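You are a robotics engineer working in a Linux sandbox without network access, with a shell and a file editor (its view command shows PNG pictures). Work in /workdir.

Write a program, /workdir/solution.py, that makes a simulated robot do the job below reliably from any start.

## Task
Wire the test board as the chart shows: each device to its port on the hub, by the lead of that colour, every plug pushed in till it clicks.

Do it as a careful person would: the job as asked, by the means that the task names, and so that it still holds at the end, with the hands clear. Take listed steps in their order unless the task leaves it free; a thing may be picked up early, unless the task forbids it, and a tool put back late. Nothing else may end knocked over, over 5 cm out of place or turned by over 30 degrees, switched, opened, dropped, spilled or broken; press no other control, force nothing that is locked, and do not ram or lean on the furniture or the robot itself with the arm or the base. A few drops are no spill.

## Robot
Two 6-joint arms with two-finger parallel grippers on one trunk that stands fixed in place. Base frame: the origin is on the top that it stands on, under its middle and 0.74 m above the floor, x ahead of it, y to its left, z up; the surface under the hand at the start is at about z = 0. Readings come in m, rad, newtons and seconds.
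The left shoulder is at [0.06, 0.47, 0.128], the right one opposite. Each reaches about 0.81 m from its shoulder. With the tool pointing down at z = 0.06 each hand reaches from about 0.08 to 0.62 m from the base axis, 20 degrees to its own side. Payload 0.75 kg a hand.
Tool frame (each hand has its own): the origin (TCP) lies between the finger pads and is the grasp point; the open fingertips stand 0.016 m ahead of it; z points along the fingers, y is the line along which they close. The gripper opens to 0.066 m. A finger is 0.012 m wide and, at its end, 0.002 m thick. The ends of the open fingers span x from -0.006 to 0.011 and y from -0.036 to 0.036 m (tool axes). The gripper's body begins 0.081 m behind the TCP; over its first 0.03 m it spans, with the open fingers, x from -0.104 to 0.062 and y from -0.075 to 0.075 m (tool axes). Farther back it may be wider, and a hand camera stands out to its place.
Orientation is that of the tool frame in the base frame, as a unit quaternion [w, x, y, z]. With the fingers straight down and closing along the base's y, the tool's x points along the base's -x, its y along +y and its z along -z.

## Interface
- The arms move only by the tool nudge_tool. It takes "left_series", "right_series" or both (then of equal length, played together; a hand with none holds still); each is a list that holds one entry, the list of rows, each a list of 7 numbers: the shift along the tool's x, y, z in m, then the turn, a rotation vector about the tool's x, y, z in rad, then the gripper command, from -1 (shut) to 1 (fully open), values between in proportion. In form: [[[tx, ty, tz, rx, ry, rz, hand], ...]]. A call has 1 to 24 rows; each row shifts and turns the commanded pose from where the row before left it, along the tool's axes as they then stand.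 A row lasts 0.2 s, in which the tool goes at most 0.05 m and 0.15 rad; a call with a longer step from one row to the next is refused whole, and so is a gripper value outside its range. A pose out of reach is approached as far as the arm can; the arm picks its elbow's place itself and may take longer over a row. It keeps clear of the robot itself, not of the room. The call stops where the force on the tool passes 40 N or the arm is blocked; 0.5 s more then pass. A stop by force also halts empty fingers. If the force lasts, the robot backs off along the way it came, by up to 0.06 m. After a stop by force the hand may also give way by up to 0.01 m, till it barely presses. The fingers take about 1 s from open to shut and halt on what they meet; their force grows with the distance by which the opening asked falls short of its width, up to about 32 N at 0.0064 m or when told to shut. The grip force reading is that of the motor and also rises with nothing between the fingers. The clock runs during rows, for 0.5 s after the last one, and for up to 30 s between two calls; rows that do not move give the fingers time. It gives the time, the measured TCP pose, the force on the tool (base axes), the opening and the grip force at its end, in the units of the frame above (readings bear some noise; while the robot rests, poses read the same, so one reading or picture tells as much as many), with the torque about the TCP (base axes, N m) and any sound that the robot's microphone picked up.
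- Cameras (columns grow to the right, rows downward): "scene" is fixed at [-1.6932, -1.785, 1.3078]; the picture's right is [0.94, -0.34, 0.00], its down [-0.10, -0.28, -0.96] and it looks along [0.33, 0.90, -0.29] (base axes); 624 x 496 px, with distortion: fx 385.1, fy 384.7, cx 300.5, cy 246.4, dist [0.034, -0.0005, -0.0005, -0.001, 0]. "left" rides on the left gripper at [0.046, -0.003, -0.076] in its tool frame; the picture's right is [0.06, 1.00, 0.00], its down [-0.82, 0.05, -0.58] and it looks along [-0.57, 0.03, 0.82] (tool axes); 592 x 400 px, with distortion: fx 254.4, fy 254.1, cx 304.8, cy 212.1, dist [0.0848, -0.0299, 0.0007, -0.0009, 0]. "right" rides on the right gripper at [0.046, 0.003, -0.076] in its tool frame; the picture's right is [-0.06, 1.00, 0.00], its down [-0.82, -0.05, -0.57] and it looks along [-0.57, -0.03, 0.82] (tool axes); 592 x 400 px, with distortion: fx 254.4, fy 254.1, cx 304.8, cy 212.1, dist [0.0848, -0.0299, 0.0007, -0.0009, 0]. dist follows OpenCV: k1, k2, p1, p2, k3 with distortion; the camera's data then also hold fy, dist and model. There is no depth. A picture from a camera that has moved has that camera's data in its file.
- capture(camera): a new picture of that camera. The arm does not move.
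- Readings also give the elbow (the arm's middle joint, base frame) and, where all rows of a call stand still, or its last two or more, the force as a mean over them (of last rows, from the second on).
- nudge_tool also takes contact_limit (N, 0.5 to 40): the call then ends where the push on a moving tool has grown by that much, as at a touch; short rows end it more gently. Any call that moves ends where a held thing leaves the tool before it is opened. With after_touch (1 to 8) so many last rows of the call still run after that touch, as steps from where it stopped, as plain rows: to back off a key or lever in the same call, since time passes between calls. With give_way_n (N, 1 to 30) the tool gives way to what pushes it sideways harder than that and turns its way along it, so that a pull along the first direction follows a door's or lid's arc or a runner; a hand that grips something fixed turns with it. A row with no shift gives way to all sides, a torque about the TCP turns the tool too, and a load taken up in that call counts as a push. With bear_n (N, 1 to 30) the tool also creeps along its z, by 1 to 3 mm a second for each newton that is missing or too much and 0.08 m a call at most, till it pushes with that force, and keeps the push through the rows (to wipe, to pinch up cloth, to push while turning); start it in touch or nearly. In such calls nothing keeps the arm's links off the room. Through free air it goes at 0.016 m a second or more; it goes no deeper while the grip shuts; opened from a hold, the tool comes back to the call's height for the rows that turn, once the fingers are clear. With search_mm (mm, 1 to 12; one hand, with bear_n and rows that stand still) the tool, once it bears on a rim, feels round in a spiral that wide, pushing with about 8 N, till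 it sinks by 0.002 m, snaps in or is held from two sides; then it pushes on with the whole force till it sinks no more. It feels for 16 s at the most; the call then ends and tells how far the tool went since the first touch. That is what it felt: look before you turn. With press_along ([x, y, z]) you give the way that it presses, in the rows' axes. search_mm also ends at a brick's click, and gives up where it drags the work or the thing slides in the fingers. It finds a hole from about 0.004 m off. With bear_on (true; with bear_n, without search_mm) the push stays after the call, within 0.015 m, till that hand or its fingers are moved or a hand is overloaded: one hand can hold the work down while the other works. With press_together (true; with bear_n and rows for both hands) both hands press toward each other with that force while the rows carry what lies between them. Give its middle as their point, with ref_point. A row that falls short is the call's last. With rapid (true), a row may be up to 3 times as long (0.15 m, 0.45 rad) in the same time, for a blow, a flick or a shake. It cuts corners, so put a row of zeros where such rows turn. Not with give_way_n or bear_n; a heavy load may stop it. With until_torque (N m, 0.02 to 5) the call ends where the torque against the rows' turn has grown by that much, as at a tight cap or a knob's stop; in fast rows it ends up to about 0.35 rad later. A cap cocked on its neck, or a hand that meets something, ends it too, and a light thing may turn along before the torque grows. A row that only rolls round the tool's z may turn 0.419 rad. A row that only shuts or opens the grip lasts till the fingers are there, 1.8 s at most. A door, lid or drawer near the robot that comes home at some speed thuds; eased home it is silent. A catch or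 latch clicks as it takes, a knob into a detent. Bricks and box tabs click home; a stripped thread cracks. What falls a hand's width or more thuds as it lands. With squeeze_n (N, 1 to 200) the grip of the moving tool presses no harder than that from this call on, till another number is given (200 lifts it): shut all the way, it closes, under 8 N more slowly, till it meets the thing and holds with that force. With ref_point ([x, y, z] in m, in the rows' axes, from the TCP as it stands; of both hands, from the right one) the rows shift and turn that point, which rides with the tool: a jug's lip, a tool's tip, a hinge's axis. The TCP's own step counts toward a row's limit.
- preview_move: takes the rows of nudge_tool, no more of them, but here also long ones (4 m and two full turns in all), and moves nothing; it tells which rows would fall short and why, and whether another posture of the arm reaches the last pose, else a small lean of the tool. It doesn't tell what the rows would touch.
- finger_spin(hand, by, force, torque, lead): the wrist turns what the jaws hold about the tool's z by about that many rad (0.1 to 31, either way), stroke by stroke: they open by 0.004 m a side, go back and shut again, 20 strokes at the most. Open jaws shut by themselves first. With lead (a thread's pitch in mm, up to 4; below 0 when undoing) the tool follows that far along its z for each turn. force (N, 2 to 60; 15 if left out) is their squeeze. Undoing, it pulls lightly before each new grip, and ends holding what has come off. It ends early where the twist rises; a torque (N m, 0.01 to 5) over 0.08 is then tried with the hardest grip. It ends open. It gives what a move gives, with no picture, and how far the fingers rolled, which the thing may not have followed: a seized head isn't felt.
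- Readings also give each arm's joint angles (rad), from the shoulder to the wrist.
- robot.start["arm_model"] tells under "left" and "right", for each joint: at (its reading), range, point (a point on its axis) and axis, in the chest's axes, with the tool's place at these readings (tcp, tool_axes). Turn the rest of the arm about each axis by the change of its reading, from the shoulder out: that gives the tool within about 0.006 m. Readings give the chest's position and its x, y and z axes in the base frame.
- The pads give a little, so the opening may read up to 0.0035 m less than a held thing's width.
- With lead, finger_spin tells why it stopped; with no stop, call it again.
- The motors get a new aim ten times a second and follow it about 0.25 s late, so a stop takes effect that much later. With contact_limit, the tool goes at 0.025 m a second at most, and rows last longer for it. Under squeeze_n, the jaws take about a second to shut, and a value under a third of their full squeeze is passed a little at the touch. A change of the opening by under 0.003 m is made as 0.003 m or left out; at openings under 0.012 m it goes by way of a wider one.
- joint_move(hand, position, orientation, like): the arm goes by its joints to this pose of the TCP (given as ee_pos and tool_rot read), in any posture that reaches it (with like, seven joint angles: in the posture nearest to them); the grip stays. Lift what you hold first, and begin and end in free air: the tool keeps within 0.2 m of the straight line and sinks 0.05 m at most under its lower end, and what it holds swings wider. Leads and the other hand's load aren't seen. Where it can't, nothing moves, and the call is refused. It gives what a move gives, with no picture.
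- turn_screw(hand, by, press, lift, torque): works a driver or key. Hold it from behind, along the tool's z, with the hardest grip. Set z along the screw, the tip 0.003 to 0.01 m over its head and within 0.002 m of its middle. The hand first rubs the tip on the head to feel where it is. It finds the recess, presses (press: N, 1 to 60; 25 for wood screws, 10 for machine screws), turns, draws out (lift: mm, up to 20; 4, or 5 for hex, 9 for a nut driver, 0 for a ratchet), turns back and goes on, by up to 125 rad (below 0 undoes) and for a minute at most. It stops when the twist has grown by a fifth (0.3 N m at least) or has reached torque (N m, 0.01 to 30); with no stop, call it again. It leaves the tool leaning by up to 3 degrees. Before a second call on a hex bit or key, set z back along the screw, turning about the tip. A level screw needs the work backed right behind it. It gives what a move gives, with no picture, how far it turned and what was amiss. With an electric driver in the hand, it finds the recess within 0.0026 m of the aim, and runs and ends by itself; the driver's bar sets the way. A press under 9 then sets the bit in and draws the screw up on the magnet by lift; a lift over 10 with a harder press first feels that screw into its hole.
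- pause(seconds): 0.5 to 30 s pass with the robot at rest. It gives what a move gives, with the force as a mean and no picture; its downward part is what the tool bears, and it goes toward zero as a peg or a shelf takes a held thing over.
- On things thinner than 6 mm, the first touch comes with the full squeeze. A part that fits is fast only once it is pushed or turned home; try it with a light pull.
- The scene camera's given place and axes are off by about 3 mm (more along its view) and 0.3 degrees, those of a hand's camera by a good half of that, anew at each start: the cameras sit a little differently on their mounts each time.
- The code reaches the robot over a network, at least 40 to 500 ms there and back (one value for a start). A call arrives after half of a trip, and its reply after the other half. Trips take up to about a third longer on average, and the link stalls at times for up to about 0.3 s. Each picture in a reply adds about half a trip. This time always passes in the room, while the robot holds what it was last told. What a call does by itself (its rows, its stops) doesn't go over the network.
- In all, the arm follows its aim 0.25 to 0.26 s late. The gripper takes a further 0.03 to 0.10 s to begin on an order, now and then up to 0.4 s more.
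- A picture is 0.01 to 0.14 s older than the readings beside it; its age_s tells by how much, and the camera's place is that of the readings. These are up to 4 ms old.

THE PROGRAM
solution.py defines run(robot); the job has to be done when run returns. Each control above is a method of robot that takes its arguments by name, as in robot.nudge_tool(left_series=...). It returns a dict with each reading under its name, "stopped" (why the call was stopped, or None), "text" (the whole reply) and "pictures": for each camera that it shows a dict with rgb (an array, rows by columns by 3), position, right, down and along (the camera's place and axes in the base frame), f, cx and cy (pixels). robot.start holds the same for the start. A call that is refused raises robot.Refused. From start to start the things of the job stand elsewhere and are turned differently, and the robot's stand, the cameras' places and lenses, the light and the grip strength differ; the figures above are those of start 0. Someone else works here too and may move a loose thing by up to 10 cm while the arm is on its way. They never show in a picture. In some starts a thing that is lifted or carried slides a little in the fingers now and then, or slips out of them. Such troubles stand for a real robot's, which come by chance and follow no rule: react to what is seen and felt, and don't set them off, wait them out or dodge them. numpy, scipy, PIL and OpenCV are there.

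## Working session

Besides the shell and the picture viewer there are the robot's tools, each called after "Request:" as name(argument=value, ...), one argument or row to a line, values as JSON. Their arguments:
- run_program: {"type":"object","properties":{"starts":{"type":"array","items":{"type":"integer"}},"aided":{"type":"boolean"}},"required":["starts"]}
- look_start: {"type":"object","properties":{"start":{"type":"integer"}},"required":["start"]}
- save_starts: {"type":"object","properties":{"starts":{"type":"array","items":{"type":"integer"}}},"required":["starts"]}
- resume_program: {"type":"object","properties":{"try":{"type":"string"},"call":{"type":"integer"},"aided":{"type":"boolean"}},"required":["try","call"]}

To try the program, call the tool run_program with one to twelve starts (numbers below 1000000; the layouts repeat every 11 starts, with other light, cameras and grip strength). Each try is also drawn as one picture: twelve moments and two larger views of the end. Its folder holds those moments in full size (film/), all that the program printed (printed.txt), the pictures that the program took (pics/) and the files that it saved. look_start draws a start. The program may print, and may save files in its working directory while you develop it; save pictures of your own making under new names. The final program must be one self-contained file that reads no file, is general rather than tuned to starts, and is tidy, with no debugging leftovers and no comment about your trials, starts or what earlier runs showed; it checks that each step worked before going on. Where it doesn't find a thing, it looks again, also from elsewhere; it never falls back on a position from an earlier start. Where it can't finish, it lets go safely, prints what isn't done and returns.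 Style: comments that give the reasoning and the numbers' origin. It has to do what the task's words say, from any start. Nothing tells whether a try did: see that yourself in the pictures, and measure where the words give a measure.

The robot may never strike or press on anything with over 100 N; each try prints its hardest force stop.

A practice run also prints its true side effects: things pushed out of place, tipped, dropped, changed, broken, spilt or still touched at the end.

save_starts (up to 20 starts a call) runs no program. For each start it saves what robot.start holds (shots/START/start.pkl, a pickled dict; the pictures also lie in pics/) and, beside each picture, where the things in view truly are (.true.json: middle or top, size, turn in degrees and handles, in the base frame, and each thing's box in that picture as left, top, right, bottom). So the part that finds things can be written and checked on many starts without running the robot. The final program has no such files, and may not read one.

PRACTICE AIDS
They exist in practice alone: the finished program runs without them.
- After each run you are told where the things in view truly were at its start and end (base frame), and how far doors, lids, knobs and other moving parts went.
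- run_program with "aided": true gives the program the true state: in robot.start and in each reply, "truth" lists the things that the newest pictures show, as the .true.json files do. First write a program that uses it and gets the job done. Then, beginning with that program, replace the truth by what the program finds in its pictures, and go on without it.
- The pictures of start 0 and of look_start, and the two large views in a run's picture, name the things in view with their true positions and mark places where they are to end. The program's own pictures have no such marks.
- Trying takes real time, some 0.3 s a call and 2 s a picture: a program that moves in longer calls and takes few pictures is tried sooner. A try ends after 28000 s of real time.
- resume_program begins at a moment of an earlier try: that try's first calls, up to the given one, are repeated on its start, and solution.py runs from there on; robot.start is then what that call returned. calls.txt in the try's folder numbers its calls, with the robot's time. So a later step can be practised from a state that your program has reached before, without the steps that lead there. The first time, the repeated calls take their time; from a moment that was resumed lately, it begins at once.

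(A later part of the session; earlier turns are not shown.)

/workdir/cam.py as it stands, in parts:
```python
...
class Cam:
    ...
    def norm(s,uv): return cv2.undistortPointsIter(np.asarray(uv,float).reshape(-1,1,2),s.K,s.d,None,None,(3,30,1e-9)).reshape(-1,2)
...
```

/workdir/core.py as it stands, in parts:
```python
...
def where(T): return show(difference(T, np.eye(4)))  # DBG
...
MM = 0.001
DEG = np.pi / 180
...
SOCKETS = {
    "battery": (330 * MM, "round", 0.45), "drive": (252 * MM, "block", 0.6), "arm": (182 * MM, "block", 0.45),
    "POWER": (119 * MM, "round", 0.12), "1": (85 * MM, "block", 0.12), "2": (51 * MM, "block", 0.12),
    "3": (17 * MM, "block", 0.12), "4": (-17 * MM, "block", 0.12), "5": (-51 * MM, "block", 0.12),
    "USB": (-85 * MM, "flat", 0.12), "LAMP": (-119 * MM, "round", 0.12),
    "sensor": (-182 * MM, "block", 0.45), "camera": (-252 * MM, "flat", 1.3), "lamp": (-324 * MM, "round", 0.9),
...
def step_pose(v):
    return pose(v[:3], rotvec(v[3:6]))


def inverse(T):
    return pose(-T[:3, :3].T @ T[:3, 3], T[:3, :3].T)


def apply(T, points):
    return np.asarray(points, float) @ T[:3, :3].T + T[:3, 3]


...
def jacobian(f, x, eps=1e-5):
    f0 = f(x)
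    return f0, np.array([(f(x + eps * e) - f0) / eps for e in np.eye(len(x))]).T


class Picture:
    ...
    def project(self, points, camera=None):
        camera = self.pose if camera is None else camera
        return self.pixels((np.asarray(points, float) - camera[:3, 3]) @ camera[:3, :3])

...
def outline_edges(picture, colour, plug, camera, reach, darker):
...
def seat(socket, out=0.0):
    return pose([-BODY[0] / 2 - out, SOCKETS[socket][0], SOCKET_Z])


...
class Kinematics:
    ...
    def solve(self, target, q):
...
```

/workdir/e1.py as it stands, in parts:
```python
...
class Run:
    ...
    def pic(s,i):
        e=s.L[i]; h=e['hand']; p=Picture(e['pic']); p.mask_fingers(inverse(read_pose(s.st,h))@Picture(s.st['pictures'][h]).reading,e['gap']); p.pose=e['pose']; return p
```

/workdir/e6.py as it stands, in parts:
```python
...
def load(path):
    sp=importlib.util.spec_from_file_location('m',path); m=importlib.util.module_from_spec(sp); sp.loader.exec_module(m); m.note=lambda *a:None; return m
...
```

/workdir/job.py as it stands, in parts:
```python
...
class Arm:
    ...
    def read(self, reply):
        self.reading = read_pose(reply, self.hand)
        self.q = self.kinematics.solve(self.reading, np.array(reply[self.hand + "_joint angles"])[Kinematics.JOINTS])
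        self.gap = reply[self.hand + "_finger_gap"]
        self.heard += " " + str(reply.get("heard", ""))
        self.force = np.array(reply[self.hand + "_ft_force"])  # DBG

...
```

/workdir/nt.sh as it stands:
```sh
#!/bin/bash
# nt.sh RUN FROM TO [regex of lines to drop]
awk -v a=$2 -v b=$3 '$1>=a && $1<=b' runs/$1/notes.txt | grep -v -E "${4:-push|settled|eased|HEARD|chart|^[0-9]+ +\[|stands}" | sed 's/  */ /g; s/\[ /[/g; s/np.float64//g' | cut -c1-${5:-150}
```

```bash
cd /workdir && cat vw.py; python vw.py 021_start4 "[46,47,49,50]"; ./nt.sh 021_start4 47 51 'XXX' 200
```

```text
import pickle,sys
from cam import *
def load(run): return pickle.load(open(f'runs/{run}/log.pkl','rb'))
def looks(D): return [e for e in D['log'] if e['kind']=='look']
if __name__=='__main__':
    D=load(sys.argv[1]); L=looks(D)
    idx=eval(sys.argv[2]); ims=[]
    crop=eval(sys.argv[3]) if len(sys.argv)>3 else (0,0,592,400,1,2)
    x0,y0,x1,y1,z,cols=crop
    for i in idx:
        im=gam(L[i]['pic']['rgb'])[y0:y1,x0:x1][::-1,::-1]
        im=cv2.resize(im,None,fx=z,fy=z,interpolation=cv2.INTER_CUBIC)
        cv2.putText(im,f"{i+1} {L[i]['tag']}",(4,14),0,.5,(255,255,255),1)
        ims.append(im)
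    sheet(ims,cols,'v/a.png')
47 seen yellow [-143.5 161.5 7. -0.1 -5. ] 0.97
47 ===== yellow 2 [-143.5 161.5 7. -0.1 0. -5. ] 07:22:36
47 plan rescue left [12. -32. 0. 28. 0.] clutter 0.01 plain 0.12 bend -1.0
48 again [-0.2 -0. 0.2 0. -0. 0.7] 0.99
48 plan left [28. 2. 0. 21. 0.] clutter 0.04 plain 0.1 bend 0.76
48 settled 0 [1. -0.5 2.6 -0.5 -0.6 -0.1] [-2.7 2.7 1.7]
48 settled 2 [-0.3 -3.2 5.6 -0.6 -0.6 -0.7] [-5.6 3.9 14.6]
48 FAILED ('yellow',) the fingers did not get down beside the plug
48 off [-0.5 2.4 -10.2 0.8 1. -0.2] [-5.9 7.3 -1.8] at [-153.6 164.5 148.4]
49 seen yellow [-131.6 142.8 6.6 0.5 -63. ] 0.99
49 off [1.1 3.4 -10.8 0.8 1.1 0. ] [-4.8 8.6 -2.3] at [-141.7 145.9 148.4]
50 seen yellow [-131.4 143. 6.6 0.5 -63.3] 0.99
50 ===== yellow 2 [-131.4 143. 6.6 0.5 -0.8 -63.3] 07:23:03
50 plan rescue left [12. 0. 180. 28. 0.] clutter 0.0 plain 0.08 bend -1.0
50 off [-1.6 2. -17.2 1.4 1.7 -0.1] [9.2 -11.9 0.4] at [-124.7 129.6 86.5]
51 wider ({}, 0)
51 again [-0.1 -0.3 0.4 0. 0.2 0.3] 0.67
51 plan left [28. 2. 0. 28. 0.] clutter 0.06 plain 0.0 bend 0.76
51 STOPPED None [-121. 139.9 69.1]
51 FAILED ('yellow',) the arm can't get there
```

View /workdir/v/a.png

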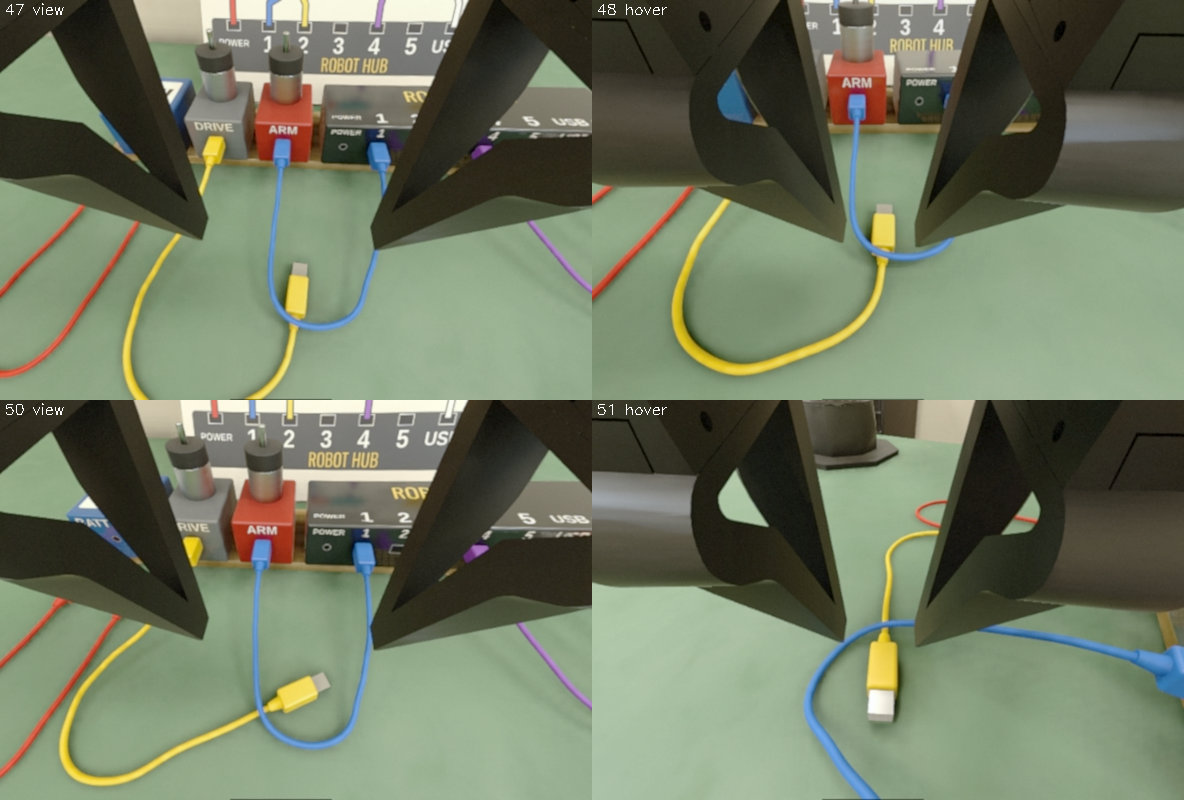

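```bash
cd /workdir && cat hf.py; cat e1.py; cat tr.py; for r in 021_start7 021_start14; do grep -n -E "SLID" runs/$r/notes.txt | cut -c1-150; done; ls runs | tr '\n' ' '
```

```text
# held fits on logged front pictures
from e1 import *
import job,core,re
job.note=lambda *a: print(*a[1:],end=' ')
class A: pass
for name in sys.argv[1:]:
    R=Run(name); txt=open(f'runs/{name}/notes.txt').read().split('\n'); col={}
    for l in txt:
        if '=====' in l: c=l.split()[2]
        if '   held' in l: col[int(l.split()[0])-1]=(c,l[l.index('['):])
    for i,(c,l) in list(col.items())[:14]:
        e=R.L[i]; p=R.pic(i); a=A(); a.calibration=A(); a.calibration.camera_on_tool=lambda: inverse(e['tool'])@e['pose']
        print(name[-1],i+1,c[:3],end=' '); job.Job.fit_held(None,a,p,c,e['held']); print('| was',l[:l.index(']')+6])
import sys,pickle,warnings; warnings.simplefilter('ignore')
from core import *
from cam import sheet,gam
WIR={"red": ("battery", "POWER"), "yellow": ("drive", "2"), "blue": ("arm", "1"),"purple": ("sensor", "4"), "white": ("camera", "USB"), "orange": ("lamp", "LAMP")}
COL={s:c for c,v in WIR.items() for s in v}
class Run:
    def __init__(s,name):
        s.D=pickle.load(open(f'runs/{name}/log.pkl','rb')); s.st=s.D['start']
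        s.L=[e for e in s.D['log'] if e['kind']=='look']
    def pic(s,i):
        e=s.L[i]; h=e['hand']; p=Picture(e['pic']); p.mask_fingers(inverse(read_pose(s.st,h))@Picture(s.st['pictures'][h]).reading,e['gap']); p.pose=e['pose']; return p
import sys
from vw import *
D=load(sys.argv[1]); L=looks(D)
for i in eval(sys.argv[3]):
    print(i+1,L[i]['tag'],[(np.round(np.array(t['centre'])*1000).astype(int).tolist(),t['yaw'],t.get('tilt'),np.round(np.array(t['size'])*1000).astype(int).tolist()) for t in L[i]['truth'] if t['name']==sys.argv[2]+' plug'])
119:31    held [-0.6 -0.   0.6 -0.3  0.1 -0. ] 0.88 [-1.4  0.   2.2 -0.3 -2.5 -0. ] 0.99 SLID
238:48    held [-0.5 -1.4  1.1 -1.   0.2  0.5] 0.83 [-1.4 -1.5  3.  -0.4 -4.2  0.6] 0.93 SLID
002_start1 003_start0 004_start0 005_start0 006_start11 006_start12 006_start13 006_start14 006_start15 006_start16 006_start17 006_start18 006_start19 006_start20 006_start21 007_start0 008_start0 009_start0 010_start0 011_start0 012_start3 012_start4 012_start6 012_start9 013_start3 013_start4 013_start6 013_start9 014_start0 014_start1 014_start2 014_start3 018_start4 019_start4 020_start1 020_start12 020_start14 020_start3 021_start12 021_start14 021_start4 021_start5 021_start6 021_start7 021_start8 021_start9 
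```

```bash
cd /workdir && ./nt.sh 021_start7 28 36 'XXX' 170; echo; ./nt.sh 021_start14 46 50 'XXX' 170; python - <<'E'
from e1 import *
R=Run('021_start7'); 
for t in R.L[30]['truth'][:30]: 
    if 'blue' in t['name'] or 'hub' in t['name'] or 'arm' in t['name']: print(t)
E
```

```text
28 look front ['2'] [0. 0. 0. 0. -0. -0.]
28 held [0.9 -0.1 -0.3 0. 0.2 1.1] 0.97 [1.1 -0.1 -0.9 0. 1.9 1. ] 0.97 
28 settled 0 [-0.9 0.2 -0.2 0.1 0.3 0.4] [-4.2 7.1 -0.5]
28 push 7 [-11.5 0.5 0.1 0.2 0.2 -0.2] [-3.7 7.1 1.6] 19
28 push 12 [-8.6 0.1 -0.7 -0.2 0.3 -0. ] [-8.3 4.5 -2. ] 19
28 push 17 [-4.9 -0.2 -0.8 0. 0.2 0. ] [-13. 4.7 -4. ] 19
28 HEARD snap
28 pushed [1. 0.2 -0.8 -0.2 0.4 -0. ] [-19.8 3.5 -2.8]
28 eased [0.8 0.1 -0.7 -0.2 0.4 -0.1] [0.3 -1.3 0.5]
29 seen blue [-110.6 21.1 6.5 -1.2 -1.3] 1.00 [-109.8 83.3 6.4 0.3 -0.1] 0.97
29 seen purple [-62.6 -91.7 6.6 -0.8 -3.6] 0.97
29 ===== blue arm [-109.8 83.3 6.4 0.3 -0.2 -0.1] 07:13:30
29 plan left [20. -9. 0. 21. 0.] clutter 0.02 plain 0.33 bend 2.04
30 again [0.1 -0.1 -0.1 0.7 0.6 -0.6] 1.0
30 plan left [20. -9. 0. 21. 0.] clutter 0.02 plain 0.24 bend 2.04
30 settled 0 [-0.2 1.4 0.1 0.2 0.1 0.1] [-0.5 0.2 2.7]
30 settled 0 [0.5 0.8 1.1 0.2 0.2 -0.1] [-0.2 -0.2 2.5]
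30 grip 0.0139 [-3.4 -0.8 20.2 0.4 -159.6 1.3]
30 back 45 [0.58, 0.33, 0.04, 0.0, 0.0]
31 look front ['arm'] [0. 0.1 0.1 0. -0. 0. ]
31 held [-0.6 -0. 0.6 -0.3 0.1 -0. ] 0.88 [-1.4 0. 2.2 -0.3 -2.5 -0. ] 0.99 SLID
31 settled 1 [-0.3 -0.3 -0.6 -0.1 0.1 -0.2] [-0.2 1.8 -1.4]
31 push 7 [-10.7 0.3 0.4 0.1 0. 0.1] [-4.9 4.8 0.1] 31
31 push 12 [-7.4 0.1 -0.1 0.1 0. 0.2] [-9.2 2. -1.9] 31
31 push 17 [-4.3 -0.1 -0.1 -0.1 -0.1 0.1] [-13.6 2.1 -0.7] 31
31 push 21 [-4. 0.1 -0.2 0. 0.1 -0.3] [-22.6 5.5 0.1] 31
31 pushed [-3.3 0.2 -0.4 0.2 0.1 -0.5] [-25.3 5.5 0.3]
31 eased [-3.3 0.2 -0.4 0.2 0.1 -0.4] [1.3 -2.4 1.9]
31 push 24 [-3.3 0.2 -0.4 0.2 0.1 -0.4] [1.3 -2.4 1.9] 31
31 pushed [-2.4 0.2 -0.3 0.2 0.2 -0.6] [-29.6 4.9 -0.1]
31 eased [-2.4 0.2 -0.1 0.2 0.1 -0.6] [1. 0. -0.9]
31 push 26 [-2.4 0.2 -0.1 0.2 0.1 -0.6] [1. 0. -0.9] 31
31 pushed [-2.1 0.2 -0.3 0.2 0.3 -0.6] [-31.4 3.3 -0.2]
31 eased [-2.1 0.1 -0.1 0.1 0.2 -0.6] [0.7 -0.4 -1.5]
31 push 30 [-2.1 0.1 -0.1 0.1 0.2 -0.6] [0.7 -0.4 -1.5] 31
31 pushed [-1.9 0. -0.2 0.3 0.3 -1. ] [-35.3 2.7 -0.4]
31 eased [-1.9 0.1 0. 0.3 0.2 -0.9] [1.1 -2.7 -0.9]
32 STOPPED stopped in row 5 (left hand): the force on the tool passed its limit at 40 N (the readings are from after the stop); the commanded pose is now the measured one
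32 FAILED ('blue',) stopped in row 5 (left hand): the force on the tool passed its limit at 40 N (the readings are from after the stop); the commanded pose is now the mea
33 seen blue [-104.2 29. 6.6 -0.5 -47.1] 0.84 [-65.6 182.9 6.8 0.5 -0.9] 1.00
33 seen purple [-62.8 -91.6 6.6 -0.6 -4. ] 0.98 [-59.8 -29.3 6.9 -0.9 -3.4] 1.00
34 seen blue [-104.4 29.1 6.8 0.1 -46. ] 0.96 [-65.8 182.3 6.8 0.5 -0.4] 1.00
34 ===== blue arm [-65.8 182.3 6.8 0.5 -0.1 -0.4] 07:15:07
34 plan left [20. -1. 0. 28. 0.] clutter 0.0 plain 0.0 bend 2.03
35 again [0.6 -0. -0.1 0.2 1.4 0.2] 1.0
35 plan left [20. -1. 0. 28. 0.] clutter 0.0 plain 0.0 bend 2.03
35 settled 0 [0.6 -0.6 -1.4 0.4 -0.4 0.5] [0.2 -1.1 2.9]
35 settled 0 [0.6 -0.8 -0.2 -0. 0. 0.1] [-0.4 -1. 2.7]
35 grip 0.0139 [1. -1.1 12.8 0.3 -158.7 0.7]
35 back 0 [0.0, 0.0, 0.0, 0.03, 0.28]
36 look front ['arm'] [0. -0.1 0. 0. -0. -0. ]
36 held [0.1 -0. 0. -0. 1.9 -0.5] 1.0 [0.5 -0.1 -1. 0. 5.4 -0.4] 1.0 
36 settled 0 [-0.2 0.1 -0.1 -0.1 -0.1 0.5] [-3.6 3.9 -0.2]
36 push 7 [-10. 0. -0.2 0.1 0.4 -0.1] [-4.8 4.2 -1. ] 33
36 push 12 [-7.9 -0. -0.4 -0.2 0. 0.1] [-6.3 -1.6 -1.8] 33
36 push 17 [-4.3 0.2 -0.3 -0.3 0. 0.1] [-15.9 4.1 -1.4] 33
36 push 21 [-2.9 0.1 -0.7 -0.2 0. -0.3] [-22.2 4. 0.3] 33
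36 HEARD snap
36 pushed [1.5 0.3 -0.7 -0.3 -0.2 -0.3] [-25.2 3.2 -1. ]
36 eased [1.4 0.3 -0.7 -0.3 -0.2 -0.3] [0.1 -1.9 -0.4]

46 seen purple [-88.4 -81.4 6.8 1.6 -24.6] 0.75
46 ===== purple sensor [-88.4 -81.4 6.8 1.6 -0.2 -24.6] 07:21:45
46 plan right [12. -9. 0. 21. 0.] clutter 0.01 plain 0.11 bend 2.34
47 again [-0. 0.4 -0.1 0.2 -0.2 0.1] 0.98
47 plan right [12. -9. 0. 21. 0.] clutter 0.01 plain 0.1 bend 2.34
47 settled 0 [0.3 0.7 0.1 -0. -0.2 0. ] [-0.4 0.9 2.5]
47 settled 0 [0. -0.1 -0. -0. -0.2 0. ] [0.2 0.5 3.1]
47 grip 0.0139 [-6.8 0.3 14.8 0.4 -167.7 2.7]
47 back 30 [0.22, 0.04, 0.0, 0.0, 0.0]
48 look front ['sensor'] [-0.1 -0. -0.1 0. -0. -0. ]
48 held [-0.5 -1.4 1.1 -1. 0.2 0.5] 0.83 [-1.4 -1.5 3. -0.4 -4.2 0.6] 0.93 SLID
48 settled 0 [0.1 -0.3 -0.2 0.2 -0. -0.1] [-4.5 -2.6 0.6]
48 push 7 [-10.5 0.2 0.6 0.2 -0.2 -0.1] [-4.3 -2.2 -1.1] 33
48 push 12 [-9.2 0.1 0.1 0.1 0.2 0.1] [-10.2 -1.6 -0.8] 33
48 push 17 [-7. -0.1 -0.3 0.3 0. -0. ] [-12.1 0. -1.7] 33
48 push 21 [-4.1 0.1 -0.2 0.4 -0.1 -0.1] [-20. -2.5 -3.6] 33
48 pushed [-4. 0.3 -0.1 0.4 0.1 -0.3] [-26.9 -2. -0.1]
48 eased [-4. -0.7 -0.2 0.4 0.2 -0.3] [-1.1 -2. -3.8]
48 push 24 [-4. -0.7 -0.2 0.4 0.2 -0.3] [-1.1 -2. -3.8] 33
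48 pushed [-3.9 0.3 0.1 0.6 0.5 0.1] [-30.2 -3.2 -1.3]
48 eased [-3.6 -0.9 -0.1 0.5 0.5 -0. ] [2.6 0.9 -6.7]
48 push 26 [-3.6 -0.9 -0.1 0.5 0.5 -0. ] [2.6 0.9 -6.7] 33
48 pushed [-3.9 0.1 -0. 0.6 0.6 0.2] [-33.1 -1.5 -3.1]
48 eased [-3.5 -1.1 0.1 0.4 0.6 0.2] [1.2 -0.2 -4.2]
48 push 30 [-3.5 -1.1 0.1 0.4 0.6 0.2] [1.2 -0.2 -4.2] 33
48 pushed [-3.5 0.4 0.1 0.7 0.7 0.3] [-38.8 -3.7 0.7]
48 eased [-3.3 -1. 0.1 0.4 0.7 0.4] [-0.7 -2.3 -3.3]
49 wider ({}, 1)
49 STOPPED stopped in row 5 (right hand): the force on the tool passed its limit at 40 N (the readings are from after the stop); the commanded pose is now the measured on
49 FAILED ('purple',) stopped in row 5 (right hand): the force on the tool passed its limit at 40 N (the readings are from after the stop); the commanded pose is now the 
49 STOPPED stopped in row 8 (right hand): the held thing left the tool; the commanded pose is now the measured one [-76.5 -184.2 28.9]
50 seen purple [-57.5 -192.1 6.6 -1.1 -44.8] 1.00
{'name': 'blue lead', 'centre': [0.189, 0.14, 0.013], 'corners': [[0.137, 0.136, 0.002], [0.226, 0.043, 0.007], [0.278, 0.181, 0.04], [0.156, 0.186, 0.009]], 'top_z': 0.04}
{'name': 'blue plug', 'centre': [0.301, 0.181, 0.041], 'size': [0.015, 0.014, 0.05], 'yaw': -90.0, 'tilt': 90, 'foot_top_z': [0.034, 0.048]}
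{'name': 'blue plug', 'centre': [0.241, 0.025, 0.007], 'size': [0.015, 0.014, 0.05], 'yaw': -139.0, 'tilt': 90, 'foot_top_z': [0.0, 0.014]}
```

```bash
cd /workdir && cat > hs.py <<'E'
# held prior vs truth at the 'front' looks
from e1 import *
import job,core,re
rows=[]
for name in sys.argv[1:]:
    R=Run(name); txt=open(f'runs/{name}/notes.txt').read().split('\n'); col={}
    for l in txt:
        if '=====' in l and 'again' not in l: c,s=l.split()[2:4]
        if '   held' in l: col.setdefault(int(l.split()[0])-1,(c,s))
    hub=None
    for e in R.L:
        for t in e['truth'] or []:
            if t['name'] in('hub','robot hub') and hub is None: hub=t
    for i,(c,s) in col.items():
        e=R.L[i]
        if not e['truth']: continue
        P=e['tool']@e['held']; off=1*MM if SOCKETS[s][1]=='block' else -1*MM
        pc=apply(P,[off,0,0]); 
        org=np.array([hub['centre'][0]-min(hub['size'][:2])/2,hub['centre'][1],0])
        T=[t for t in e['truth'] if t['name']==c+' plug']
        t=min(T,key=lambda t:np.linalg.norm(np.array(t['centre'])-org-pc))
        rows.append(dict(run=name,i=i,c=c,s=s,true=np.array(t['centre'])-org,d=np.array(t['centre'])-org-pc,ext=t['foot_top_z'][1]-t['foot_top_z'][0],mid=np.mean(t['foot_top_z'])))
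pickle.dump(rows,open('/tmp/hs.pkl','wb'))
d=np.array([r['d'] for r in rows])/MM; print(len(d),'mean',d.mean(0),'sd',d.std(0))
for r in rows:
    if np.abs((r['d']/MM-np.median(d,0))[[0,2]]).max()>1.3 or r['ext']>0.0155: print(r['run'],r['i']+1,r['c'],r['s'],r['d']/MM,round(r['ext']/MM))
E
python - <<'E'
from e1 import *
R=Run('021_start7'); print({t['name'] for e in R.L for t in e['truth']}); print([t for t in R.L[1]['truth'] if 'hub' in t['name']])
E
python hs.py 021_start{4,5,6,7,8,9,12,14} 014_start{0,1,2,3} 013_start{3,4,6,9}
```

```text
{'orange lead', 'purple lead', 'purple plug', 'white lead', 'white plug', 'yellow plug', 'blue plug', 'red plug', 'red lead', 'yellow lead', 'blue lead'}
[]Traceback (most recent call last):
  File "/workdir/hs.py", line 19, in <module>
    org=np.array([hub['centre'][0]-min(hub['size'][:2])/2,hub['centre'][1],0])
                  ~~~^^^^^^^^^^
TypeError: 'NoneType' object is not subscriptable
```

```bash
cd /workdir && python - <<'E'
s=open('hs.py').read()
s=s.replace("""    hub=None
    for e in R.L:
        for t in e['truth'] or []:
            if t['name'] in('hub','robot hub') and hub is None: hub=t
""","""    O=[]
    for e in R.L:
        for so in e.get('seated',()):
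            T=[np.array(t['centre'])-apply(seat(so),[MM if SOCKETS[so][1]=='block' else -MM,0,0]) for t in e['truth'] or [] if t['name']==COL.get(so,'')+' plug' and t['centre'][2]>0.035]
            if len(T)==2: O.append(T[int((T[0][1]>T[1][1])!=(SOCKETS[so][0]>np.mean([SOCKETS[k][0] for k in WIR[COL[so]]])))])
    if not O: continue
    org=np.median(O,0)*[1,1,0]
""").replace("        org=np.array([hub['centre'][0]-min(hub['size'][:2])/2,hub['centre'][1],0])\n","")
open('hs.py','w').write(s)
E
python hs.py 021_start{4,5,6,7,8,9,12,14} 014_start{0,1,2,3} 013_start{3,4,6,9}
```

```text
Traceback (most recent call last):
  File "/workdir/hs.py", line 23, in <module>
    t=min(T,key=lambda t:np.linalg.norm(np.array(t['centre'])-org-pc))
ValueError: min() iterable argument is empty
```

```bash
cd /workdir && sed -i "s/        t=min(T,key/        if not T: continue\n        t=min(T,key/" hs.py && python hs.py 021_start{4,5,6,7,8,9,12,14} 014_start{0,1,2,3} 013_start{3,4,6,9}
```

```text
163 mean [-0.7967  1.2261  0.8255] sd [ 2.6435 15.9936  0.8959]
021_start4 36 orange lamp [ 27.4866 204.6411   0.9455] 14
021_start4 65 red battery [-0.6467  0.1289  0.9266] 17
021_start6 20 blue 1 [-0.6376 -0.1001  0.822 ] 16
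021_start6 28 yellow 2 [ 0.7102 -0.1554  0.7739] 14
021_start7 36 blue arm [-1.3413  0.2679  1.2516] 17
021_start7 48 white camera [1.1483 0.5775 0.7658] 15
021_start7 51 white USB [1.4227 0.5271 1.1189] 15
021_start9 45 white USB [0.8257 1.3427 1.4149] 15
021_start9 52 orange lamp [1.3703 1.0837 1.418 ] 15
021_start14 53 purple sensor [-2.1126 -1.0469  0.3803] 15
014_start0 36 red battery [ 1.3117 -0.1659 -0.1066] 19
014_start0 42 white camera [-0.567  -0.0318  0.4707] 16
014_start1 21 orange LAMP [0.6851 0.5569 0.8698] 15
014_start1 25 orange lamp [ 0.6059 -0.1272  0.5059] 14
014_start2 18 blue arm [0.0063 0.9028 0.4913] 18
014_start2 25 yellow drive [-0.5882  0.1693  0.4385] 16
014_start2 37 red POWER [-0.6111  0.9731  1.1888] 18
014_start3 37 yellow 2 [0.6819 0.3283 0.7906] 15
014_start3 47 white camera [-2.9209 -0.4082  0.14  ] 14
014_start3 49 white camera [ 0.4364 -0.5612 -2.0297] 20
014_start3 53 white camera [-5.1174 -0.2242 -1.0537] 14
014_start3 55 white camera [-0.2919  0.0246 -1.7352] 29
014_start3 59 white camera [-3.6562 -0.3638 -0.0479] 15
014_start3 162 purple sensor [-5.3178 -0.0625 -1.2367] 27
014_start3 164 purple sensor [-10.1671   0.4971   2.8172] 16
014_start3 170 purple sensor [-3.5123 -0.1531  2.6433] 16
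014_start3 174 purple sensor [-2.4866  0.1157  2.2976] 16
014_start3 176 purple sensor [-3.1615 -0.1466  3.2772] 15
014_start3 182 purple sensor [-3.7414  0.1199  2.5562] 16
014_start3 193 purple sensor [-0.9617 -0.3305  1.898 ] 16
014_start3 195 purple sensor [-2.8436 -0.0659  2.5651] 16
014_start3 199 purple sensor [-1.8764  0.1938  1.9883] 16
014_start3 201 purple sensor [-3.409  -0.1658  3.1461] 15
014_start3 205 purple sensor [-1.3171  0.1247  2.4438] 15
014_start3 207 purple sensor [-3.918  -0.2884  2.9205] 17
014_start3 211 purple sensor [-1.8274 -0.35    2.6735] 15
014_start3 213 purple sensor [-3.8632  0.4741  2.4281] 16
014_start3 217 purple sensor [-1.2799  0.2986  2.0504] 15
014_start3 219 purple sensor [-8.4457  0.4358  4.6995] 15
014_start3 223 purple sensor [-1.5717 -0.4813  2.4982] 15
014_start3 225 purple sensor [-3.0683  0.0591  2.3056] 15
014_start3 229 orange LAMP [ 0.6821 -0.6154  0.4267] 15
013_start3 17 yellow 2 [ 0.7008 -0.181   0.34  ] 14
013_start9 19 yellow 2 [ 0.6513 -1.208  -0.0644] 14
```

```bash
cd /workdir && mkdir -p old && cp core.py old/core_021.py && cp job.py old/job_021.py && cat > hs2.py <<'E'
from e1 import *
import core
rows=[r for r in pickle.load(open('/tmp/hs.pkl','rb')) if np.linalg.norm(r['d'])<0.012]
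def fit2(picture, colour, expected, spread, camera, reaches=(6, 3, 2), darker=0.45, swell=0.4):
    v = np.zeros(7)
    information = np.diag(1 / np.r_[spread,swell] ** 2)
    for reach in reaches:
        found, total = outline_edges(picture, colour, expected @ step_pose(v), camera, reach, darker)
        if len(found) < 8:
            return expected @ step_pose(v), 0.0, 0
        points, seen, normals = (np.array(column) for column in zip(*found))
        misses = lambda w: (((picture.project(apply(expected @ step_pose(w), points), camera) - seen) * normals).sum(1)+w[6]) / 0.6
        for tolerance in (2 * reach, reach, 1.5):
            r, J = jacobian(misses, v)
            weight = 1 / (1 + (r / tolerance) ** 2)
            v = v - np.linalg.solve(information + J.T @ (J * weight[:, None]), J.T @ (weight * r) + information @ v)
        share = np.sum(np.abs(misses(v)) < 2) / total
    return expected @ step_pose(v), share, v[6]
NEAR=np.r_[0.5 * MM, MM, 0.4 * MM, DEG, 0.6 * DEG, DEG]; FAR=np.r_[5 * MM, MM, 4 * MM, DEG, 10 * DEG, DEG]
V={'near0':(NEAR,(6,3,2),1e-3),'near':(NEAR,(6,3,2),0.5),'far0':(FAR,(16,10,6,3,2),1e-3),'far':(FAR,(16,10,6,3,2),0.5),
   'mid':(np.r_[1.5*MM,MM,0.5*MM,DEG,2*DEG,DEG],(6,3,2),0.5),'far2':(np.r_[5*MM,MM,1.5*MM,DEG,10*DEG,DEG],(16,10,6,3,2),0.5)}
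runs={}
for r in rows:
    if r['run'] not in runs: runs={r['run']:Run(r['run'])}
    R=runs[r['run']]; e=R.L[r['i']]; p=R.pic(r['i']); p.clear=np.ones_like(p.clear); cam=inverse(e['tool'])@e['pose']
    off=1*MM if SOCKETS[r['s']][1]=='block' else -1*MM
    r['prior']=np.r_[r['d']/MM,0,0,0]
    for k,(sp,re,sw) in V.items():
        T,sh,w=fit2(p,r['c'],e['held'],sp,cam,re,0.6,sw); P=e['tool']@T
        r[k]=np.r_[(r['true']-apply(P,[off,0,0]))/MM,where(P)[4],sh,w]
pickle.dump(rows,open('/tmp/hs2.pkl','wb'))
good=[r for r in rows if not (r['run']=='014_start3' and r['i']>45)]
np.set_printoptions(precision=2)
for k in ['prior',*V]:
    a=np.array([r[k] for r in good]); print(k,'mean',a.mean(0),'sd',a.std(0),'maxdev',np.abs(a-a.mean(0)).max(0)[:4])
np.set_printoptions(precision=1)
for r in rows:
    if (r['ext']>0.0165 or r['near'][4]<0.85 or (r['run'],r['i']) in (('021_start7',30),('021_start14',47))) and r['i']<172:
        print(r['run'][2:],r['i']+1,r['c'][:3],'pitch',round((r['ext']-0.014)/0.05/DEG),*[f"{k} {r[k][[0,2,3]]} {r[k][4]:.2f}" for k in ('prior','near','far','far2')])
E
time python hs2.py
```

```text
prior mean [-0.6  -0.02  0.67  0.    0.    0.  ] sd [0.71 0.66 0.53 0.   0.   0.  ] maxdev [2.02 1.59 1.34 0.  ]
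near0 mean [-0.91  0.02  0.52  0.17  0.94  0.  ] sd [0.52 0.32 0.5  0.47 0.08 0.  ] maxdev [1.85 0.89 1.31 2.57]
near mean [-0.97  0.02  0.58  0.18  0.94  0.04] sd [0.54 0.32 0.5  0.48 0.08 0.16] maxdev [2.28 0.9  1.22 2.68]
far0 mean [-0.91  0.02  0.47  0.18  0.94  0.  ] sd [0.66 0.32 0.72 3.9  0.09 0.  ] maxdev [ 2.05  0.87  2.55 39.38]
far mean [-1.63  0.02  1.26 -0.43  0.94  0.26] sd [0.83 0.31 0.87 3.82 0.09 0.21] maxdev [ 2.85  0.87  2.64 38.57]
mid mean [-1.15  0.02  0.73  0.41  0.94  0.1 ] sd [0.52 0.32 0.49 1.15 0.08 0.18] maxdev [1.93 0.9  1.33 5.31]
far2 mean [-1.44  0.02  1.05 -0.15  0.94  0.19] sd [0.63 0.31 0.63 3.76 0.08 0.18] maxdev [ 2.14  0.88  1.56 39.35]
1_start4 25 whi pitch 0 prior [-0.5  0.6  0. ] 0.00 near [-1.   0.4  0.4] 0.76 far [-1.   0.5  0.3] 0.76 far2 [-1.1  0.5  0.3] 0.76
1_start4 65 red pitch 3 prior [-0.6  0.9  0. ] 0.00 near [-1.5  1.   0.8] 0.99 far [-2.8  2.2  2.5] 0.99 far2 [-2.3  1.7  3. ] 0.99
1_start5 43 whi pitch 0 prior [-0.8  0.5  0. ] 0.00 near [-0.9  0.3 -0. ] 0.78 far [-1.   0.5 -0.9] 0.78 far2 [-1.   0.5 -0.9] 0.78
1_start6 38 whi pitch 0 prior [-0.8  0.7  0. ] 0.00 near [-1.   0.6  0.3] 0.75 far [-0.7 -0.  -4.6] 0.66 far2 [-1.   0.3 -4.1] 0.66
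1_start7 31 blu pitch 0 prior [-0.9  0.5  0. ] 0.00 near [-1.2  0.4 -0.1] 0.90 far [-4.5  3.5 -3.5] 0.97 far2 [-3.1  2.2 -2.3] 0.99
1_start7 36 blu pitch 3 prior [-1.3  1.3  0. ] 0.00 near [-1.6  1.7  2. ] 1.00 far [-2.   1.9  4.8] 1.00 far2 [-1.8  1.7  4.9] 1.00
1_start9 42 whi pitch 0 prior [0.1 1.3 0. ] 0.00 near [-1.   0.7  0.3] 0.46 far [-1.1  0.3 -5.9] 0.49 far2 [-1.5  0.8 -4. ] 0.49
1_start9 45 whi pitch 1 prior [0.8 1.4 0. ] 0.00 near [-0.7  0.2  0.3] 0.83 far [-4.   2.9 -2.8] 0.81 far2 [-3.6  2.5 -2.6] 0.81
1_start9 48 ora pitch 0 prior [0.  1.4 0. ] 0.00 near [-0.8  0.8 -0.1] 0.83 far [-1.1  1.2 -0.6] 0.78 far2 [-1.2  1.3 -0.7] 0.78
1_start14 39 whi pitch 0 prior [-0.2  0.5  0. ] 0.00 near [-0.6  0.2  0.2] 0.83 far [-0.6  0.3  0.5] 0.64 far2 [-0.7  0.3  0.1] 0.77
1_start14 48 pur pitch 0 prior [-0.3 -0.2  0. ] 0.00 near [-0.3  0.  -0. ] 0.86 far [-2.9  3.1 -4.8] 0.94 far2 [-1.7  1.6 -2.6] 0.93
4_start0 36 red pitch 6 prior [ 1.3 -0.1  0. ] 0.00 near [ 1.3 -0.5 -2.5] 0.96 far [-0.7  0.8 -5.7] 1.00 far2 [-0.3  0.6 -5.6] 1.00
4_start2 18 blu pitch 5 prior [0.  0.5 0. ] 0.00 near [-0.6 -0.  -0.9] 0.78 far [ -2.7   3.2 -39. ] 0.84 far2 [ -2.1   2.6 -39.5] 0.87
4_start2 37 red pitch 5 prior [-0.6  1.2  0. ] 0.00 near [-1.5  1.   1.8] 1.00 far [-1.3  0.5  4.5] 0.99 far2 [-1.5  0.7  4.4] 0.99
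4_start2 40 pur pitch 0 prior [-0.6  0.4  0. ] 0.00 near [-1.   0.5  0.6] 0.84 far [-1.5  1.   2.2] 0.81 far2 [-1.3  0.8  2.5] 0.81
4_start2 51 whi pitch 0 prior [0.2 0.  0. ] 0.00 near [-0.3 -0.2  0.1] 0.60 far [-0.1 -0.6 -1.2] 0.59 far2 [-0.3 -0.3 -1. ] 0.60
4_start2 59 ora pitch 0 prior [-0.7  0.5  0. ] 0.00 near [-1.1  0.5  0.6] 0.76 far [-1.7  1.2  0.7] 0.76 far2 [-1.5  1.   0.9] 0.76
4_start2 63 ora pitch 1 prior [-1.7  0.3  0. ] 0.00 near [-1.2  0.8  0.5] 0.71 far [-1.5  1.1  1.7] 0.72 far2 [-1.3  0.8  2.1] 0.71
4_start3 47 whi pitch 0 prior [-2.9  0.1  0. ] 0.00 near [-1.6  0.7  0.2] 0.60 far [ 0.3 -0.7 -7.4] 0.63 far2 [ 0.  -0.3 -6.4] 0.65
4_start3 49 whi pitch 7 prior [ 0.4 -2.   0. ] 0.00 near [ 0.4 -2.  -0. ] 0.60 far [-0.  -1.1  2.7] 0.60 far2 [ 0.2 -1.6  2.2] 0.60
4_start3 53 whi pitch 0 prior [-5.1 -1.1  0. ] 0.00 near [-3.5 -0.5  0.2] 0.46 far [ -0.9   1.  -17.6] 0.59 far2 [ -0.1   0.2 -20.5] 0.57
4_start3 55 whi pitch 17 prior [-0.3 -1.7  0. ] 0.00 near [-0.4 -2.1  0.7] 0.71 far [-1.1  0.7 20.1] 0.87 far2 [-0.7 -0.6 21.3] 0.85
4_start3 59 whi pitch 1 prior [-3.7 -0.   0. ] 0.00 near [-1.9  0.6  0.3] 0.49 far [ -1.2   4.3 -24.4] 0.63 far2 [ -0.4   3.2 -25. ] 0.66
4_start3 162 pur pitch 15 prior [-5.3 -1.2  0. ] 0.00 near [-5.5 -1.3 -1.3] 0.73 far [ -6.2   1.3 -16.1] 0.88 far2 [ -4.9   0.9 -15.5] 0.87
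4_start3 168 pur pitch 1 prior [-0.9  1.7  0. ] 0.00 near [-2.2  1.  -0.3] 0.75 far [-0.9  0.5 -9. ] 0.71 far2 [-1.   0.5 -7.8] 0.68
4_start3 170 pur pitch 2 prior [-3.5  2.6  0. ] 0.00 near [-3.8  2.5  0.1] 0.78 far [-1.3  0.8 -9.8] 0.68 far2 [ -1.8   1.4 -10.4] 0.65
real	0m49.934s
user	0m48.083s
sys	0m2.103s
```

```bash
cd /workdir && cat h1.py; python h1.py "[('021_start7',31),('021_start14',48),('014_start2',18),('021_start7',36),('014_start0',36),('014_start2',37)]"
```

```text
from e1 import *
ims=[]
for run,i in eval(sys.argv[1]):
    R=Run(run); p=R.pic(i-1); e=R.L[i-1]; z=4; x0,y0,x1,y1=230,110,380,260
    im=cv2.resize(p.rgb.astype(np.uint8)[y0:y1,x0:x1],None,fx=z,fy=z,interpolation=cv2.INTER_CUBIC)
    if e.get('held') is not None:
        P=e['tool']@e['held']; pts,_=body_outline(apply(inverse(P),p.pose[:3,3]))
        for uv in p.project(apply(P,pts)): cv2.circle(im,tuple(np.int32((uv+.5-[x0,y0])*z)),2,(255,0,255),-1)
    im=im[::-1,::-1].copy(); cv2.putText(im,f"{run} {i}",(4,14),0,.5,(0,255,255),1); ims.append(cv2.resize(im,None,fx=.75,fy=.75,interpolation=cv2.INTER_AREA))
sheet(ims,3,'v/a.png')
```

View /workdir/v/a.png

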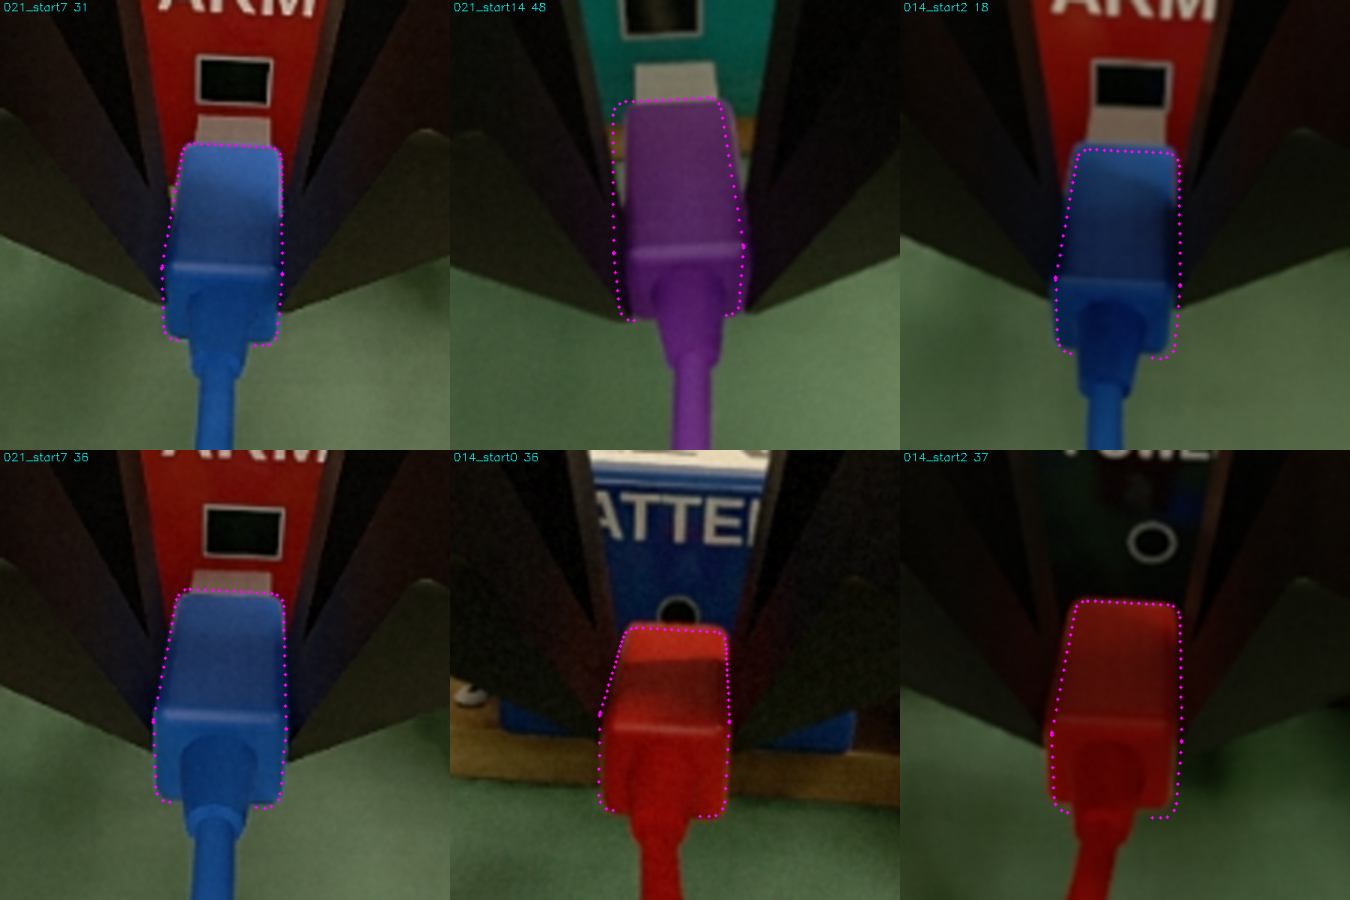

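```bash
cd /workdir && ls runs/021_start8; cat runs/021_start8/printed.txt | head; n=$(grep FAILED runs/021_start8/notes.txt | head -1 | cut -d' ' -f1); ./nt.sh 021_start8 $((n-2)) $((n+3)) 'push|XXX' 190; grep -l "held thing left" runs/*/notes.txt; cat runs/*/notes.txt | grep -c "held thing left"
```

```text
calls.txt
film
film.png
log.pkl
notes.txt
pics
printed.txt
solution.py
All leads are plugged in as the chart shows. {'=====': 15, 'FAILED': 1, 'STOPPED': 1, 'rescue': 5, 'SLID': 0, 'pop': 0, 'look front': 12, 'snap': 12, 'wider': 1}
52 seen orange [-90.3 -264.8 6.7 0.3 -31.6] 0.85 [-58.5 -211.8 6.6 -0.3 -31.9] 1.00
52 seen purple [-83. -164.7 6.5 2.1 -40.9] 0.81
53 seen orange [-90.1 -264.8 6.6 0. -31.9] 0.97 [-58.3 -211.9 6.4 0.2 -30.5] 1.00
53 seen purple [-82.9 -164.9 6.2 1.6 -42.6] 0.97
53 ===== purple sensor [-82.9 -164.9 6.2 1.6 -1.1 -42.6] 07:21:50
53 plan right [20. -1. 0. 28. 0.] clutter 0.0 plain 0.0 bend 1.92
54 again [0.3 -0.6 -0.2 0.7 0.1 -1.1] 0.99
54 plan right [20. -1. 0. 28. 0.] clutter 0.0 plain 0.0 bend 1.92
54 settled 0 [-0.1 1.6 0.9 0.2 0.2 -0.1] [0. 1.9 2.7]
54 settled 0 [0.5 0.3 0.1 -0.1 0.1 0. ] [-0.4 1.3 2.5]
54 grip 0.0139 [2. -0.5 14.3 0.7 -160. 3.4]
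54 back 0 [0.0, 0.0, 0.0, 0.13, 0.15]
54 STOPPED stopped in row 8 (right hand): the held thing left the tool; the commanded pose is now the measured one [-84.2 -164.3 86.6]
54 FAILED ('purple',) stopped in row 8 (right hand): the held thing left the tool; the commanded pose is now the measured one
55 seen orange [-90.4 -264.5 6.9 0.4 -32.7] 0.90 [-58.6 -211.7 6.7 0.3 -31.6] 0.88
55 seen purple [-55.5 -148.6 6.4 -0.1 -33.7] 1.00
56 seen orange [-90.4 -264.7 6.7 0.5 -32. ] 1.00 [-58.6 -212. 6.5 -0.7 -32.7] 1.00
56 seen purple [-55.5 -148.1 6.4 2.2 -31.6] 0.88
56 ===== purple sensor [-55.5 -148.1 6.4 2.2 -0.8 -31.6] 07:22:22
56 plan right [20. -1. 0. 28. 0.] clutter 0.0 plain 0.0 bend 1.92
57 again [0.5 -0.4 -0.5 0.8 0.6 -2.4] 1.0
57 plan right [20. -1. 0. 28. 0.] clutter 0.0 plain 0.0 bend 1.92
57 settled 0 [-1.7 0.8 -0.6 0.1 -0. 0.2] [0.4 -0.7 2.7]
57 settled 0 [-0.4 1. 0.2 0.2 0.3 -0. ] [0.2 1.9 2.3]
57 grip 0.0139 [2.1 -0.1 14.7 0.4 -159.2 3.7]
57 back 0 [0.0, 0.0, 0.0, 0.0, 0.13]
runs/014_start2/notes.txt
runs/021_start14/notes.txt
runs/021_start8/notes.txt
5
```

```bash
cd /workdir && python - <<'E'
import glob,collections
C=collections.defaultdict(list)
for f in sorted(glob.glob('runs/02[01]_*/notes.txt')+glob.glob('runs/014_start[012]/notes.txt')+glob.glob('runs/013_*/notes.txt')):
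    last=None;eased=0
    for l in open(f):
        w=l.split()
        if '=====' in l: s=w[3]
        if 'look front' in l: eased=0
        if len(w)>2 and w[1]=='push': last=int(w[2]); most=w[-1]
        if len(w)>2 and w[1]=='eased': eased+=1
        if 'snap' in l and 'HEARD' in l: C[f.split('/')[1]].append(f"{last}"+"*"*eased)
for k,v in C.items(): print(k,' '.join(v))
E
```

```text
013_start3 17 21
013_start4 17 17**
013_start6 17 17
013_start9 21 17
014_start0 17 17 17 17 17 21 21 21 16 17 17 24*
014_start1 17 17 17 17 17 17
014_start2 21 17 21 17 17 17 16 17 17 16 17 21
020_start1 17 17
020_start14 21 26**
020_start3 24* 17
021_start12 17 17 17 17 17 21 17 17 17 24*
021_start14 17 17 17 17 24* 17 21 21 21 17
021_start4 20 19* 17 17 17 21 17 17 21 21* 21
021_start5 21 17 21 17 17 17 17 17 21 17 21 17
021_start6 21 15 21 14 17 17 17 17 17 17 17 24*
021_start7 24* 17 21 17 21 21 17 17 21 17 21 17
021_start8 21 17 17 17 21 17 21 17 16 17 24* 17
021_start9 17 17 17 17 21 17 19* 17 17 17 17 21
```

```bash
cd /workdir && ./nt.sh 021_start12 0 400 'again|settled|held|back|push |eased|pushed|stands|HEARD|chart|look|plan|grip|wider' 130 | grep -E "white|FAILED|=====" | head -40; cat dbg1.py | head -30
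```

```text
12 seen white [-148. -246.7 6.9 -0. -3.2] 0.94 [-144.6 -184.8 6.9 -0.2 -2.4] 1.00
16 ===== orange LAMP [-80.4 -157.7 6.5 -0.3 -0.4 20.1] 07:09:49
20 ===== orange lamp [-37.3 -202.3 6.5 1.8 -0.7 -27. ] 07:11:06
23 seen white [-152.8 -183. 6.6 -0.1 -7.2] 0.80
26 seen white [-153. -183.4 6.9 0.2 -6.7] 0.75
28 seen white [-168.3 -200.4 6.8 0. 12.2] 0.73
41 seen white [-152.9 -183.4 6.9 0.1 -6.5] 0.75
52 FAILED ('white',) no loose plug found
53 ===== purple 4 [-72.8 -16.8 6.4 0.1 -0.2 -5.2] 07:17:10
56 ===== purple sensor [-74.6 -79. 6.5 1.2 -0.5 -16.5] 07:18:17
59 ===== blue 1 [-121.4 95.6 6.4 2.7 -1.2 -26.4] 07:19:26
62 ===== blue arm [-78.8 164.5 6.5 -1.2 -0.5 26.3] 07:20:35
65 ===== yellow drive [-169.6 200.3 6.6 0.3 -0.4 5.4] 07:21:35
68 ===== yellow 2 [-147.3 133.5 6.5 0.7 -0.8 -67.9] 07:22:30
72 ===== red POWER [-140.1 285.2 6.3 -0.7 -0.7 23.9] 07:27:30
78 ===== red POWER [-186.5 122.1 6.4 0.1 -0.6 -3.6] 07:30:16
81 ===== red battery [-152.8 228.1 6.3 -0.9 -1.1 68.6] 07:31:21
92 seen white [-153. -183.4 6.9 -0. -7. ] 0.75
103 FAILED ('white',) no loose plug found
112 seen white [-153. -183.4 6.9 0.2 -6.9] 0.75
123 FAILED ('white',) no loose plug found
132 seen white [-152.9 -183.5 6.9 0.1 -6.8] 0.74
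143 FAILED ('white',) no loose plug found
from ds import *
import core,time
src=open('/tmp/fp.txt').read().replace("        if share > 0.65 and","        print(area,where(rough),where(plug),round(share,2),round(lead,2),round(picture.sample(whole.clear, top).mean(),2),bright)\n        if share > 0.65 and")
exec(src,core.__dict__)
for run,i,c in eval(sys.argv[1]):
    p=Run(run).pic(i); t=time.time(); core.find_plugs(p,c); print(run,i,round(time.time()-t,2))
```

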